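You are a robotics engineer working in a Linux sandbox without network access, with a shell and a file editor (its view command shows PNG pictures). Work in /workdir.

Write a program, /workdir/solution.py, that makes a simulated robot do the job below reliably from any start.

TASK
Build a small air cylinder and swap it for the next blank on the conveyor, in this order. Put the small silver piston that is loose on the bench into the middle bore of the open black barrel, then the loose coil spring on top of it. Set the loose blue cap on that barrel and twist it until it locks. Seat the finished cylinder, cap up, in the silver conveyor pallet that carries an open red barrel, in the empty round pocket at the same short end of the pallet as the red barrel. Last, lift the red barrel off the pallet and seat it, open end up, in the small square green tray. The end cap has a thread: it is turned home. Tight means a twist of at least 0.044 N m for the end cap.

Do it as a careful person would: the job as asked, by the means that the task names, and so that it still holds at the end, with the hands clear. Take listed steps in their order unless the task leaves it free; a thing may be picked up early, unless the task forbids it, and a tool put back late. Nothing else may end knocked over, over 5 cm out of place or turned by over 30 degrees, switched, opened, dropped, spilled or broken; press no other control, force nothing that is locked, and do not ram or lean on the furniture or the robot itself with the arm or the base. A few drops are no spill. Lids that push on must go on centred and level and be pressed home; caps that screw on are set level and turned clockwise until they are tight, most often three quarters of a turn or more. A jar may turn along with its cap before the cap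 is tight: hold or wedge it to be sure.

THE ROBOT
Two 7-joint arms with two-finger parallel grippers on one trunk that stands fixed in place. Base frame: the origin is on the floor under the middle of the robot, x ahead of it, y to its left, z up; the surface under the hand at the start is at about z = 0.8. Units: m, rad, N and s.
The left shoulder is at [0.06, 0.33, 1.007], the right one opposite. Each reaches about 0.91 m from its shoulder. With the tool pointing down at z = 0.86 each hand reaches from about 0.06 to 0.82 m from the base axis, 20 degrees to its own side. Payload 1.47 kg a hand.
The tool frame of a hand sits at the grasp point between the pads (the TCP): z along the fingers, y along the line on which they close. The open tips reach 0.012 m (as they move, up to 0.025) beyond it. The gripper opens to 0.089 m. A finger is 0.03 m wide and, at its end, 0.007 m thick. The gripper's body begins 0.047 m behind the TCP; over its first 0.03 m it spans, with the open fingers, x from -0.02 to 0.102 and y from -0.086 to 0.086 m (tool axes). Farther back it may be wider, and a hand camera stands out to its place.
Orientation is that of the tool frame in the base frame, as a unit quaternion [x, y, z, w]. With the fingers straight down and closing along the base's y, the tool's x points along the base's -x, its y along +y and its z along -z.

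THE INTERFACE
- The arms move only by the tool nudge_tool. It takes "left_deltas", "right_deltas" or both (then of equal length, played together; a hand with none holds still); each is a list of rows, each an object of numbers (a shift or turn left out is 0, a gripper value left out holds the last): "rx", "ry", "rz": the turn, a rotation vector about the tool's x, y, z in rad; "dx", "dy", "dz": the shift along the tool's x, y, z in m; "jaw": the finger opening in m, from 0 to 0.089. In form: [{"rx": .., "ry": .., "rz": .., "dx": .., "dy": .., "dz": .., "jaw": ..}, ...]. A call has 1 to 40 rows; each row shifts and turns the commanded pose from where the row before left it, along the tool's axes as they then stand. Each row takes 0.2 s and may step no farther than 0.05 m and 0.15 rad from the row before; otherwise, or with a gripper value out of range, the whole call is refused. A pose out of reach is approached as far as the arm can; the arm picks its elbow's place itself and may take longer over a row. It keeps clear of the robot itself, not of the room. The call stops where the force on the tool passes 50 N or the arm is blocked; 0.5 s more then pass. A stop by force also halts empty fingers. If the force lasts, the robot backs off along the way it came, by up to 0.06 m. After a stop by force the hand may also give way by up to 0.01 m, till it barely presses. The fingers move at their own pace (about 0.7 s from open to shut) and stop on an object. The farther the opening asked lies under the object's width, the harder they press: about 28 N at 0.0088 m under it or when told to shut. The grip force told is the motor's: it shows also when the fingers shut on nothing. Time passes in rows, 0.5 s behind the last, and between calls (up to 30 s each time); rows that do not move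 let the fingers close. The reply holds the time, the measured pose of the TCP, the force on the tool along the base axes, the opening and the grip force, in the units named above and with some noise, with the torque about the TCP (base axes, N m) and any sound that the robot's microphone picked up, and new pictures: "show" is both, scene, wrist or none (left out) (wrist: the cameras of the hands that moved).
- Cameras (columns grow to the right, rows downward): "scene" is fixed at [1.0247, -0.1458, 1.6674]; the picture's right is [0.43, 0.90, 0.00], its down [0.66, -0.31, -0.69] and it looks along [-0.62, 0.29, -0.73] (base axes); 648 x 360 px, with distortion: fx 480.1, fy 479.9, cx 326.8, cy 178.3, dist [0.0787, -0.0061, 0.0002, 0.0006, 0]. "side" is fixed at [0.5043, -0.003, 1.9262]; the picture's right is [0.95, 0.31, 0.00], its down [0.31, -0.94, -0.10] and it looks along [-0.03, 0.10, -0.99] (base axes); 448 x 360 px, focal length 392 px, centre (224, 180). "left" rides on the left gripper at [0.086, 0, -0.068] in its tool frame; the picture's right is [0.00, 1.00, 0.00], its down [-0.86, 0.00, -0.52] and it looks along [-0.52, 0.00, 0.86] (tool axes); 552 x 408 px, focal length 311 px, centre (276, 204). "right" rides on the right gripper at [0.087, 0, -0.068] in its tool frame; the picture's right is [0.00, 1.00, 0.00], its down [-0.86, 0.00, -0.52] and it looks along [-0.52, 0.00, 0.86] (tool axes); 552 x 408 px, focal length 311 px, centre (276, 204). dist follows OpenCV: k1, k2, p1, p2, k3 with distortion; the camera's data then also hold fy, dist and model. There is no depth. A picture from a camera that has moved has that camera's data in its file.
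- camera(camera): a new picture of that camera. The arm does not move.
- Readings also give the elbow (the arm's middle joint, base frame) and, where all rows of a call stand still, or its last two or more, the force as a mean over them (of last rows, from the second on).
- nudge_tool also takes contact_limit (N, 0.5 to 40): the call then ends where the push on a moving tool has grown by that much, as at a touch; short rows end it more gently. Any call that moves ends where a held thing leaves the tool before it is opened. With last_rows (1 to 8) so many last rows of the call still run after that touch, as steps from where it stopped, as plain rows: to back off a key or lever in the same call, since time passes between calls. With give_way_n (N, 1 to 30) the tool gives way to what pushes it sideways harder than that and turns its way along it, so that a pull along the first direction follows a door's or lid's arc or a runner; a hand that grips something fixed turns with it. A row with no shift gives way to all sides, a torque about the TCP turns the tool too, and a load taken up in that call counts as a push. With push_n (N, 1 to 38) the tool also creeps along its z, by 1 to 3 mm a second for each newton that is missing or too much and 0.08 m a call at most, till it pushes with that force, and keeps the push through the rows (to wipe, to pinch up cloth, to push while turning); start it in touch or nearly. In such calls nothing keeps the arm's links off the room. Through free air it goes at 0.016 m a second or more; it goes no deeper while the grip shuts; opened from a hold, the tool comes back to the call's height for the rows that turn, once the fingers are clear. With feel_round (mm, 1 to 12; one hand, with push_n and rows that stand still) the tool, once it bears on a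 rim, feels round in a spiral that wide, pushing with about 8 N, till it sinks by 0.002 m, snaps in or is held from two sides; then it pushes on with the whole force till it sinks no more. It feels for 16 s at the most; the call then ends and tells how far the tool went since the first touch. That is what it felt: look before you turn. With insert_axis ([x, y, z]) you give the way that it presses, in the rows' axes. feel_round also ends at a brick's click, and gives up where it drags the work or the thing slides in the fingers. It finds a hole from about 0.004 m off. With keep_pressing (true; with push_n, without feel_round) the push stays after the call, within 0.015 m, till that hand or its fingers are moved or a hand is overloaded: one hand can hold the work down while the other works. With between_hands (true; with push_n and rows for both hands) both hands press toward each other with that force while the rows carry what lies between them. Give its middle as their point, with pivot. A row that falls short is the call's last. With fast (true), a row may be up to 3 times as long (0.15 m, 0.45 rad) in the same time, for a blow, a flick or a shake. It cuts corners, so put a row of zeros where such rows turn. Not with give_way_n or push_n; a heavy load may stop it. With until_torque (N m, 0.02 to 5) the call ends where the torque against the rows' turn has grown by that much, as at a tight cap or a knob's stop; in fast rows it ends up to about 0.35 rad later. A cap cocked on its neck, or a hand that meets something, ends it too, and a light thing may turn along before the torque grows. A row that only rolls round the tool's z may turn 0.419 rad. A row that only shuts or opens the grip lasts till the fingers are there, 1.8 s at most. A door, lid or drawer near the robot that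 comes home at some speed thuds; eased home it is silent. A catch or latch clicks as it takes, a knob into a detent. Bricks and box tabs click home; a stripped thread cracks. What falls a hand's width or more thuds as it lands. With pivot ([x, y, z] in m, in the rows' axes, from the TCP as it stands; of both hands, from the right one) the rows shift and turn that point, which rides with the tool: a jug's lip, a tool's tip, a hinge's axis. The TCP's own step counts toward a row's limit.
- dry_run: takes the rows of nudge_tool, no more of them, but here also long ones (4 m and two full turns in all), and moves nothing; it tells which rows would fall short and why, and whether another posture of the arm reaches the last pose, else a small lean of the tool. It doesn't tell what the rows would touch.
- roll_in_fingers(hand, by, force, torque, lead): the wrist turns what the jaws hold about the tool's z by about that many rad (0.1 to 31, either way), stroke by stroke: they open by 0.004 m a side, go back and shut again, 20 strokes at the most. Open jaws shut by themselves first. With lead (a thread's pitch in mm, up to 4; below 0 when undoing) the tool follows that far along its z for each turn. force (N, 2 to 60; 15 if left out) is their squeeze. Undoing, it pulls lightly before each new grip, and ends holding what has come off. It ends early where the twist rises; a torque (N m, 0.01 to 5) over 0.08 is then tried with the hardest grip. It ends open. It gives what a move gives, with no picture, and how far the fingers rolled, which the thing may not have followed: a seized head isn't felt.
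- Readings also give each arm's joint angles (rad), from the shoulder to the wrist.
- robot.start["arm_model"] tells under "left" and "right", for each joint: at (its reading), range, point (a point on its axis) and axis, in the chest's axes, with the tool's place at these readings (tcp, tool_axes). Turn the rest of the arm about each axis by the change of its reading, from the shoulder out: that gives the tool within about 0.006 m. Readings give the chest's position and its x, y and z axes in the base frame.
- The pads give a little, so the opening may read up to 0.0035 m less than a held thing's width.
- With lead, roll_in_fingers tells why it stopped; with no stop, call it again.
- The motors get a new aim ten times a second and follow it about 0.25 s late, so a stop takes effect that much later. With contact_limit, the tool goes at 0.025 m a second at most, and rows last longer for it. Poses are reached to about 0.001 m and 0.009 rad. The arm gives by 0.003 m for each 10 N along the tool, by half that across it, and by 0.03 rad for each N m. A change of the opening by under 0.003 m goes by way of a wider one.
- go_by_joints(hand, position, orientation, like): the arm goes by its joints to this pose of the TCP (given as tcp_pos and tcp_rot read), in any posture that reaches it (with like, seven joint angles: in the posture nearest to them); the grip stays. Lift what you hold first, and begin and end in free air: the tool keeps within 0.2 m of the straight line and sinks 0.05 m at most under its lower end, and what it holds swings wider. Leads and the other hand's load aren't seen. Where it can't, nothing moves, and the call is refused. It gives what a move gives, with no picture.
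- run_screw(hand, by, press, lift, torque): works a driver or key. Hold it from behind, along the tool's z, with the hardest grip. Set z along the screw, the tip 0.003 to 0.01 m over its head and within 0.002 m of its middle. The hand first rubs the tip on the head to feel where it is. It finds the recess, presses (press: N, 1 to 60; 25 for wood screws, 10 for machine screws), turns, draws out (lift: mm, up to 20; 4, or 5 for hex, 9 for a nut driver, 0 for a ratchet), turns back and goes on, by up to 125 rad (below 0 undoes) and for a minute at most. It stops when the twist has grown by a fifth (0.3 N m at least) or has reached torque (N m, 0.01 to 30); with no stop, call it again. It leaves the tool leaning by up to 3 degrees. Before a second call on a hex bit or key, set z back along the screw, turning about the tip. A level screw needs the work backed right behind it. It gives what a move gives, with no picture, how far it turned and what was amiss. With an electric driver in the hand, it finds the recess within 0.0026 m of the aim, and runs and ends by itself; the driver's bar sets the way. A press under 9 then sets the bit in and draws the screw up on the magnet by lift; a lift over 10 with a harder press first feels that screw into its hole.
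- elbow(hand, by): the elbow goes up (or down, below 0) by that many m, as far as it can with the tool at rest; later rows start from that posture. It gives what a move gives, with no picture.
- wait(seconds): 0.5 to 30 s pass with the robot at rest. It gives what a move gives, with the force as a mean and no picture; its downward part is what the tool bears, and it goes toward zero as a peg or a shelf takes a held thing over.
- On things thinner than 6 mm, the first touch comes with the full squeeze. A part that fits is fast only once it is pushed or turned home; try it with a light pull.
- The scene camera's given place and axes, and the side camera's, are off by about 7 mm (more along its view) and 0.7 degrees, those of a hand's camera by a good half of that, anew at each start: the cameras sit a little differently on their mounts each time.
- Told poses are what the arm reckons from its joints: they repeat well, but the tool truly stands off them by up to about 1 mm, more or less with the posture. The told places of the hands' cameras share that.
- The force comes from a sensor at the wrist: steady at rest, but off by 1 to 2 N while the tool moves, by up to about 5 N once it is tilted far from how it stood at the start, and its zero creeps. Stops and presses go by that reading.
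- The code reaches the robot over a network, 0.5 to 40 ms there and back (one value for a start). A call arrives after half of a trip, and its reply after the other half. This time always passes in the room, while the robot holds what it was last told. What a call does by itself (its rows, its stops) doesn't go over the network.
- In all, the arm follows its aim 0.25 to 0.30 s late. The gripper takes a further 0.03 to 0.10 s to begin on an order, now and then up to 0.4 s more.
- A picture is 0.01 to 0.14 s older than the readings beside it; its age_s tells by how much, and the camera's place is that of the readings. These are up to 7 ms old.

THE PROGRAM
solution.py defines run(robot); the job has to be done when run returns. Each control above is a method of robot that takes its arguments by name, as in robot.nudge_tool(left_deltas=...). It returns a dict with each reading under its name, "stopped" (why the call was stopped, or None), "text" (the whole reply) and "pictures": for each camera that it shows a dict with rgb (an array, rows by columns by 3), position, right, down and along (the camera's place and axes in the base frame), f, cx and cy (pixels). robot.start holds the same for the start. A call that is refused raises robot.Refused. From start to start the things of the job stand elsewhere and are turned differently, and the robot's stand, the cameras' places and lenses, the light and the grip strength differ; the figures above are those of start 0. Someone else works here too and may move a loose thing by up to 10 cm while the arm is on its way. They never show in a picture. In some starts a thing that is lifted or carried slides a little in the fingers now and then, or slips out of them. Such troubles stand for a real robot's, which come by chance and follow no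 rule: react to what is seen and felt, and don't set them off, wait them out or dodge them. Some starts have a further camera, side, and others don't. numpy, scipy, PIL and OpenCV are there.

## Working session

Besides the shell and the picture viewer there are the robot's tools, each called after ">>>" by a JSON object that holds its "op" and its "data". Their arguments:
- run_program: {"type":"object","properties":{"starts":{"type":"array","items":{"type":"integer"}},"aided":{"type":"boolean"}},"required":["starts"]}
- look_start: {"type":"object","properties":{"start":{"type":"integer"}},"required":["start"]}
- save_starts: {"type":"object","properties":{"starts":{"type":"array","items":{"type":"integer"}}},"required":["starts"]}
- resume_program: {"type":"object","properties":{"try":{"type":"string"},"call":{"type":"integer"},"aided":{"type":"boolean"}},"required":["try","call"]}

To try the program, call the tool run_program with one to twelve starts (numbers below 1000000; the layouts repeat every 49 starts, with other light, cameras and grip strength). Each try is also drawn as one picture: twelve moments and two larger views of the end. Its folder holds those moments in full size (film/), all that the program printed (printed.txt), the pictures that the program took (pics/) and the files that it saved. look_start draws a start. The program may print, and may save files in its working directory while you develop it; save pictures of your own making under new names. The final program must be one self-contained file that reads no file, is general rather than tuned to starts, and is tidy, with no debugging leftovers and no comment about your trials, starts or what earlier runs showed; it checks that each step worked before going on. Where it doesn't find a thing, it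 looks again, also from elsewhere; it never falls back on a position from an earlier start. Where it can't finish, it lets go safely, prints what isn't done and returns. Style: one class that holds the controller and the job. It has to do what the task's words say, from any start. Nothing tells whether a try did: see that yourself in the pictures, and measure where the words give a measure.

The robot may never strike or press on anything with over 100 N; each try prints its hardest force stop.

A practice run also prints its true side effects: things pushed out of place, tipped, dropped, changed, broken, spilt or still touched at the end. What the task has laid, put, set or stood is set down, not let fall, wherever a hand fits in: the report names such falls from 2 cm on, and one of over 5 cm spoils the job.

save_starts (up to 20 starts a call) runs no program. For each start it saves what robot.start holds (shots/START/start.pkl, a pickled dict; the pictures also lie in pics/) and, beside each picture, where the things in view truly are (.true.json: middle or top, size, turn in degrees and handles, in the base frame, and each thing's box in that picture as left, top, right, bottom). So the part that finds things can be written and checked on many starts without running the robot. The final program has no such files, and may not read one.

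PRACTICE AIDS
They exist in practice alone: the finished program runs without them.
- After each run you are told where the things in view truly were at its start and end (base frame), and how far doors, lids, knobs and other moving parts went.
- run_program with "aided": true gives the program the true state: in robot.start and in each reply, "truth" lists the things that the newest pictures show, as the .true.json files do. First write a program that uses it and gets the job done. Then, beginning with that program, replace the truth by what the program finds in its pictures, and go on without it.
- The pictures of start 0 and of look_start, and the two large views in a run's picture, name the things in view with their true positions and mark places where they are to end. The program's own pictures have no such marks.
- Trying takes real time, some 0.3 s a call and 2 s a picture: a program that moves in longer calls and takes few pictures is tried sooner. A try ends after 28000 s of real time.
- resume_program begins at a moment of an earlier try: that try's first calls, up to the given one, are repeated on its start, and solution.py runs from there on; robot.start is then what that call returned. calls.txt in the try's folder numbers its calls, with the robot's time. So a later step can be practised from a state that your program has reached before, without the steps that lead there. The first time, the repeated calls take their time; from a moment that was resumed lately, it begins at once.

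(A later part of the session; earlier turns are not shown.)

View /workdir/pics/check.png

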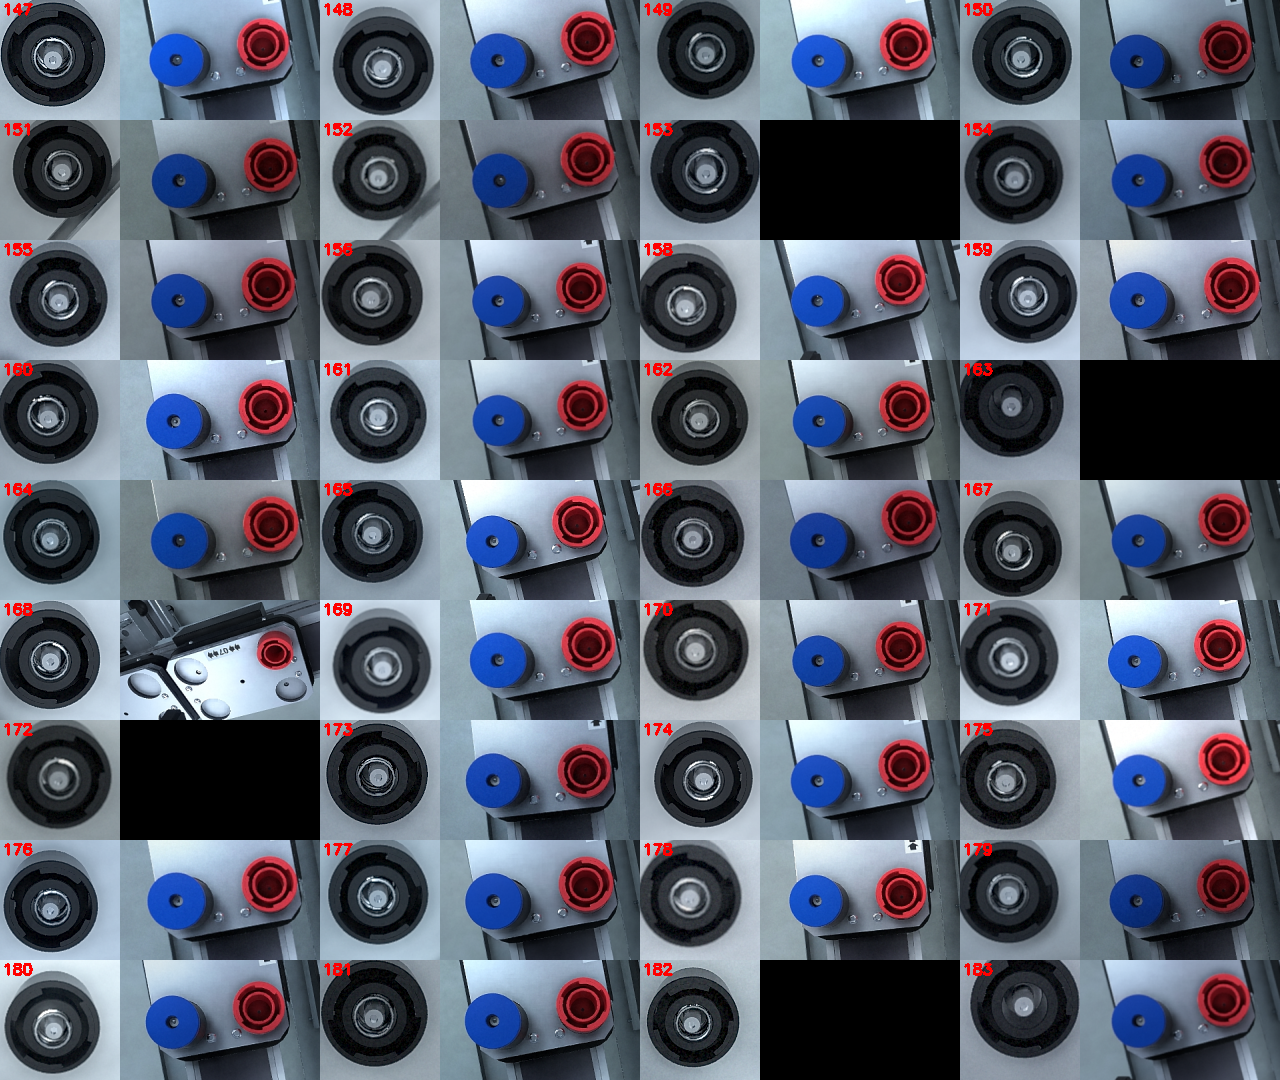

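```bash
cd /workdir; cmp solution.py runs/056_start183/solution.py && python -m py_compile solution.py && echo "final file = tested file"; cat runs/05[236]_start*/printed.txt | sort | uniq -c | sort -rn
```

```text
final file = tested file
     36 The job is done.
     16 Trouble: that is the spring, not the piston.
      4 Trouble: the spring is not where it was seen.
      2 Trouble: the piston is not where it was seen.
      2 Trouble: the black barrel is not where it was seen.
      1 Trouble: the spring slipped out of the fingers.
      1 Trouble: the spring did not go into the bore.
      1 Trouble: the fingers missed the spring.
      1 Trouble: the fingers missed the piston.
      1 Trouble: the cylinder did not go into the pocket.
```

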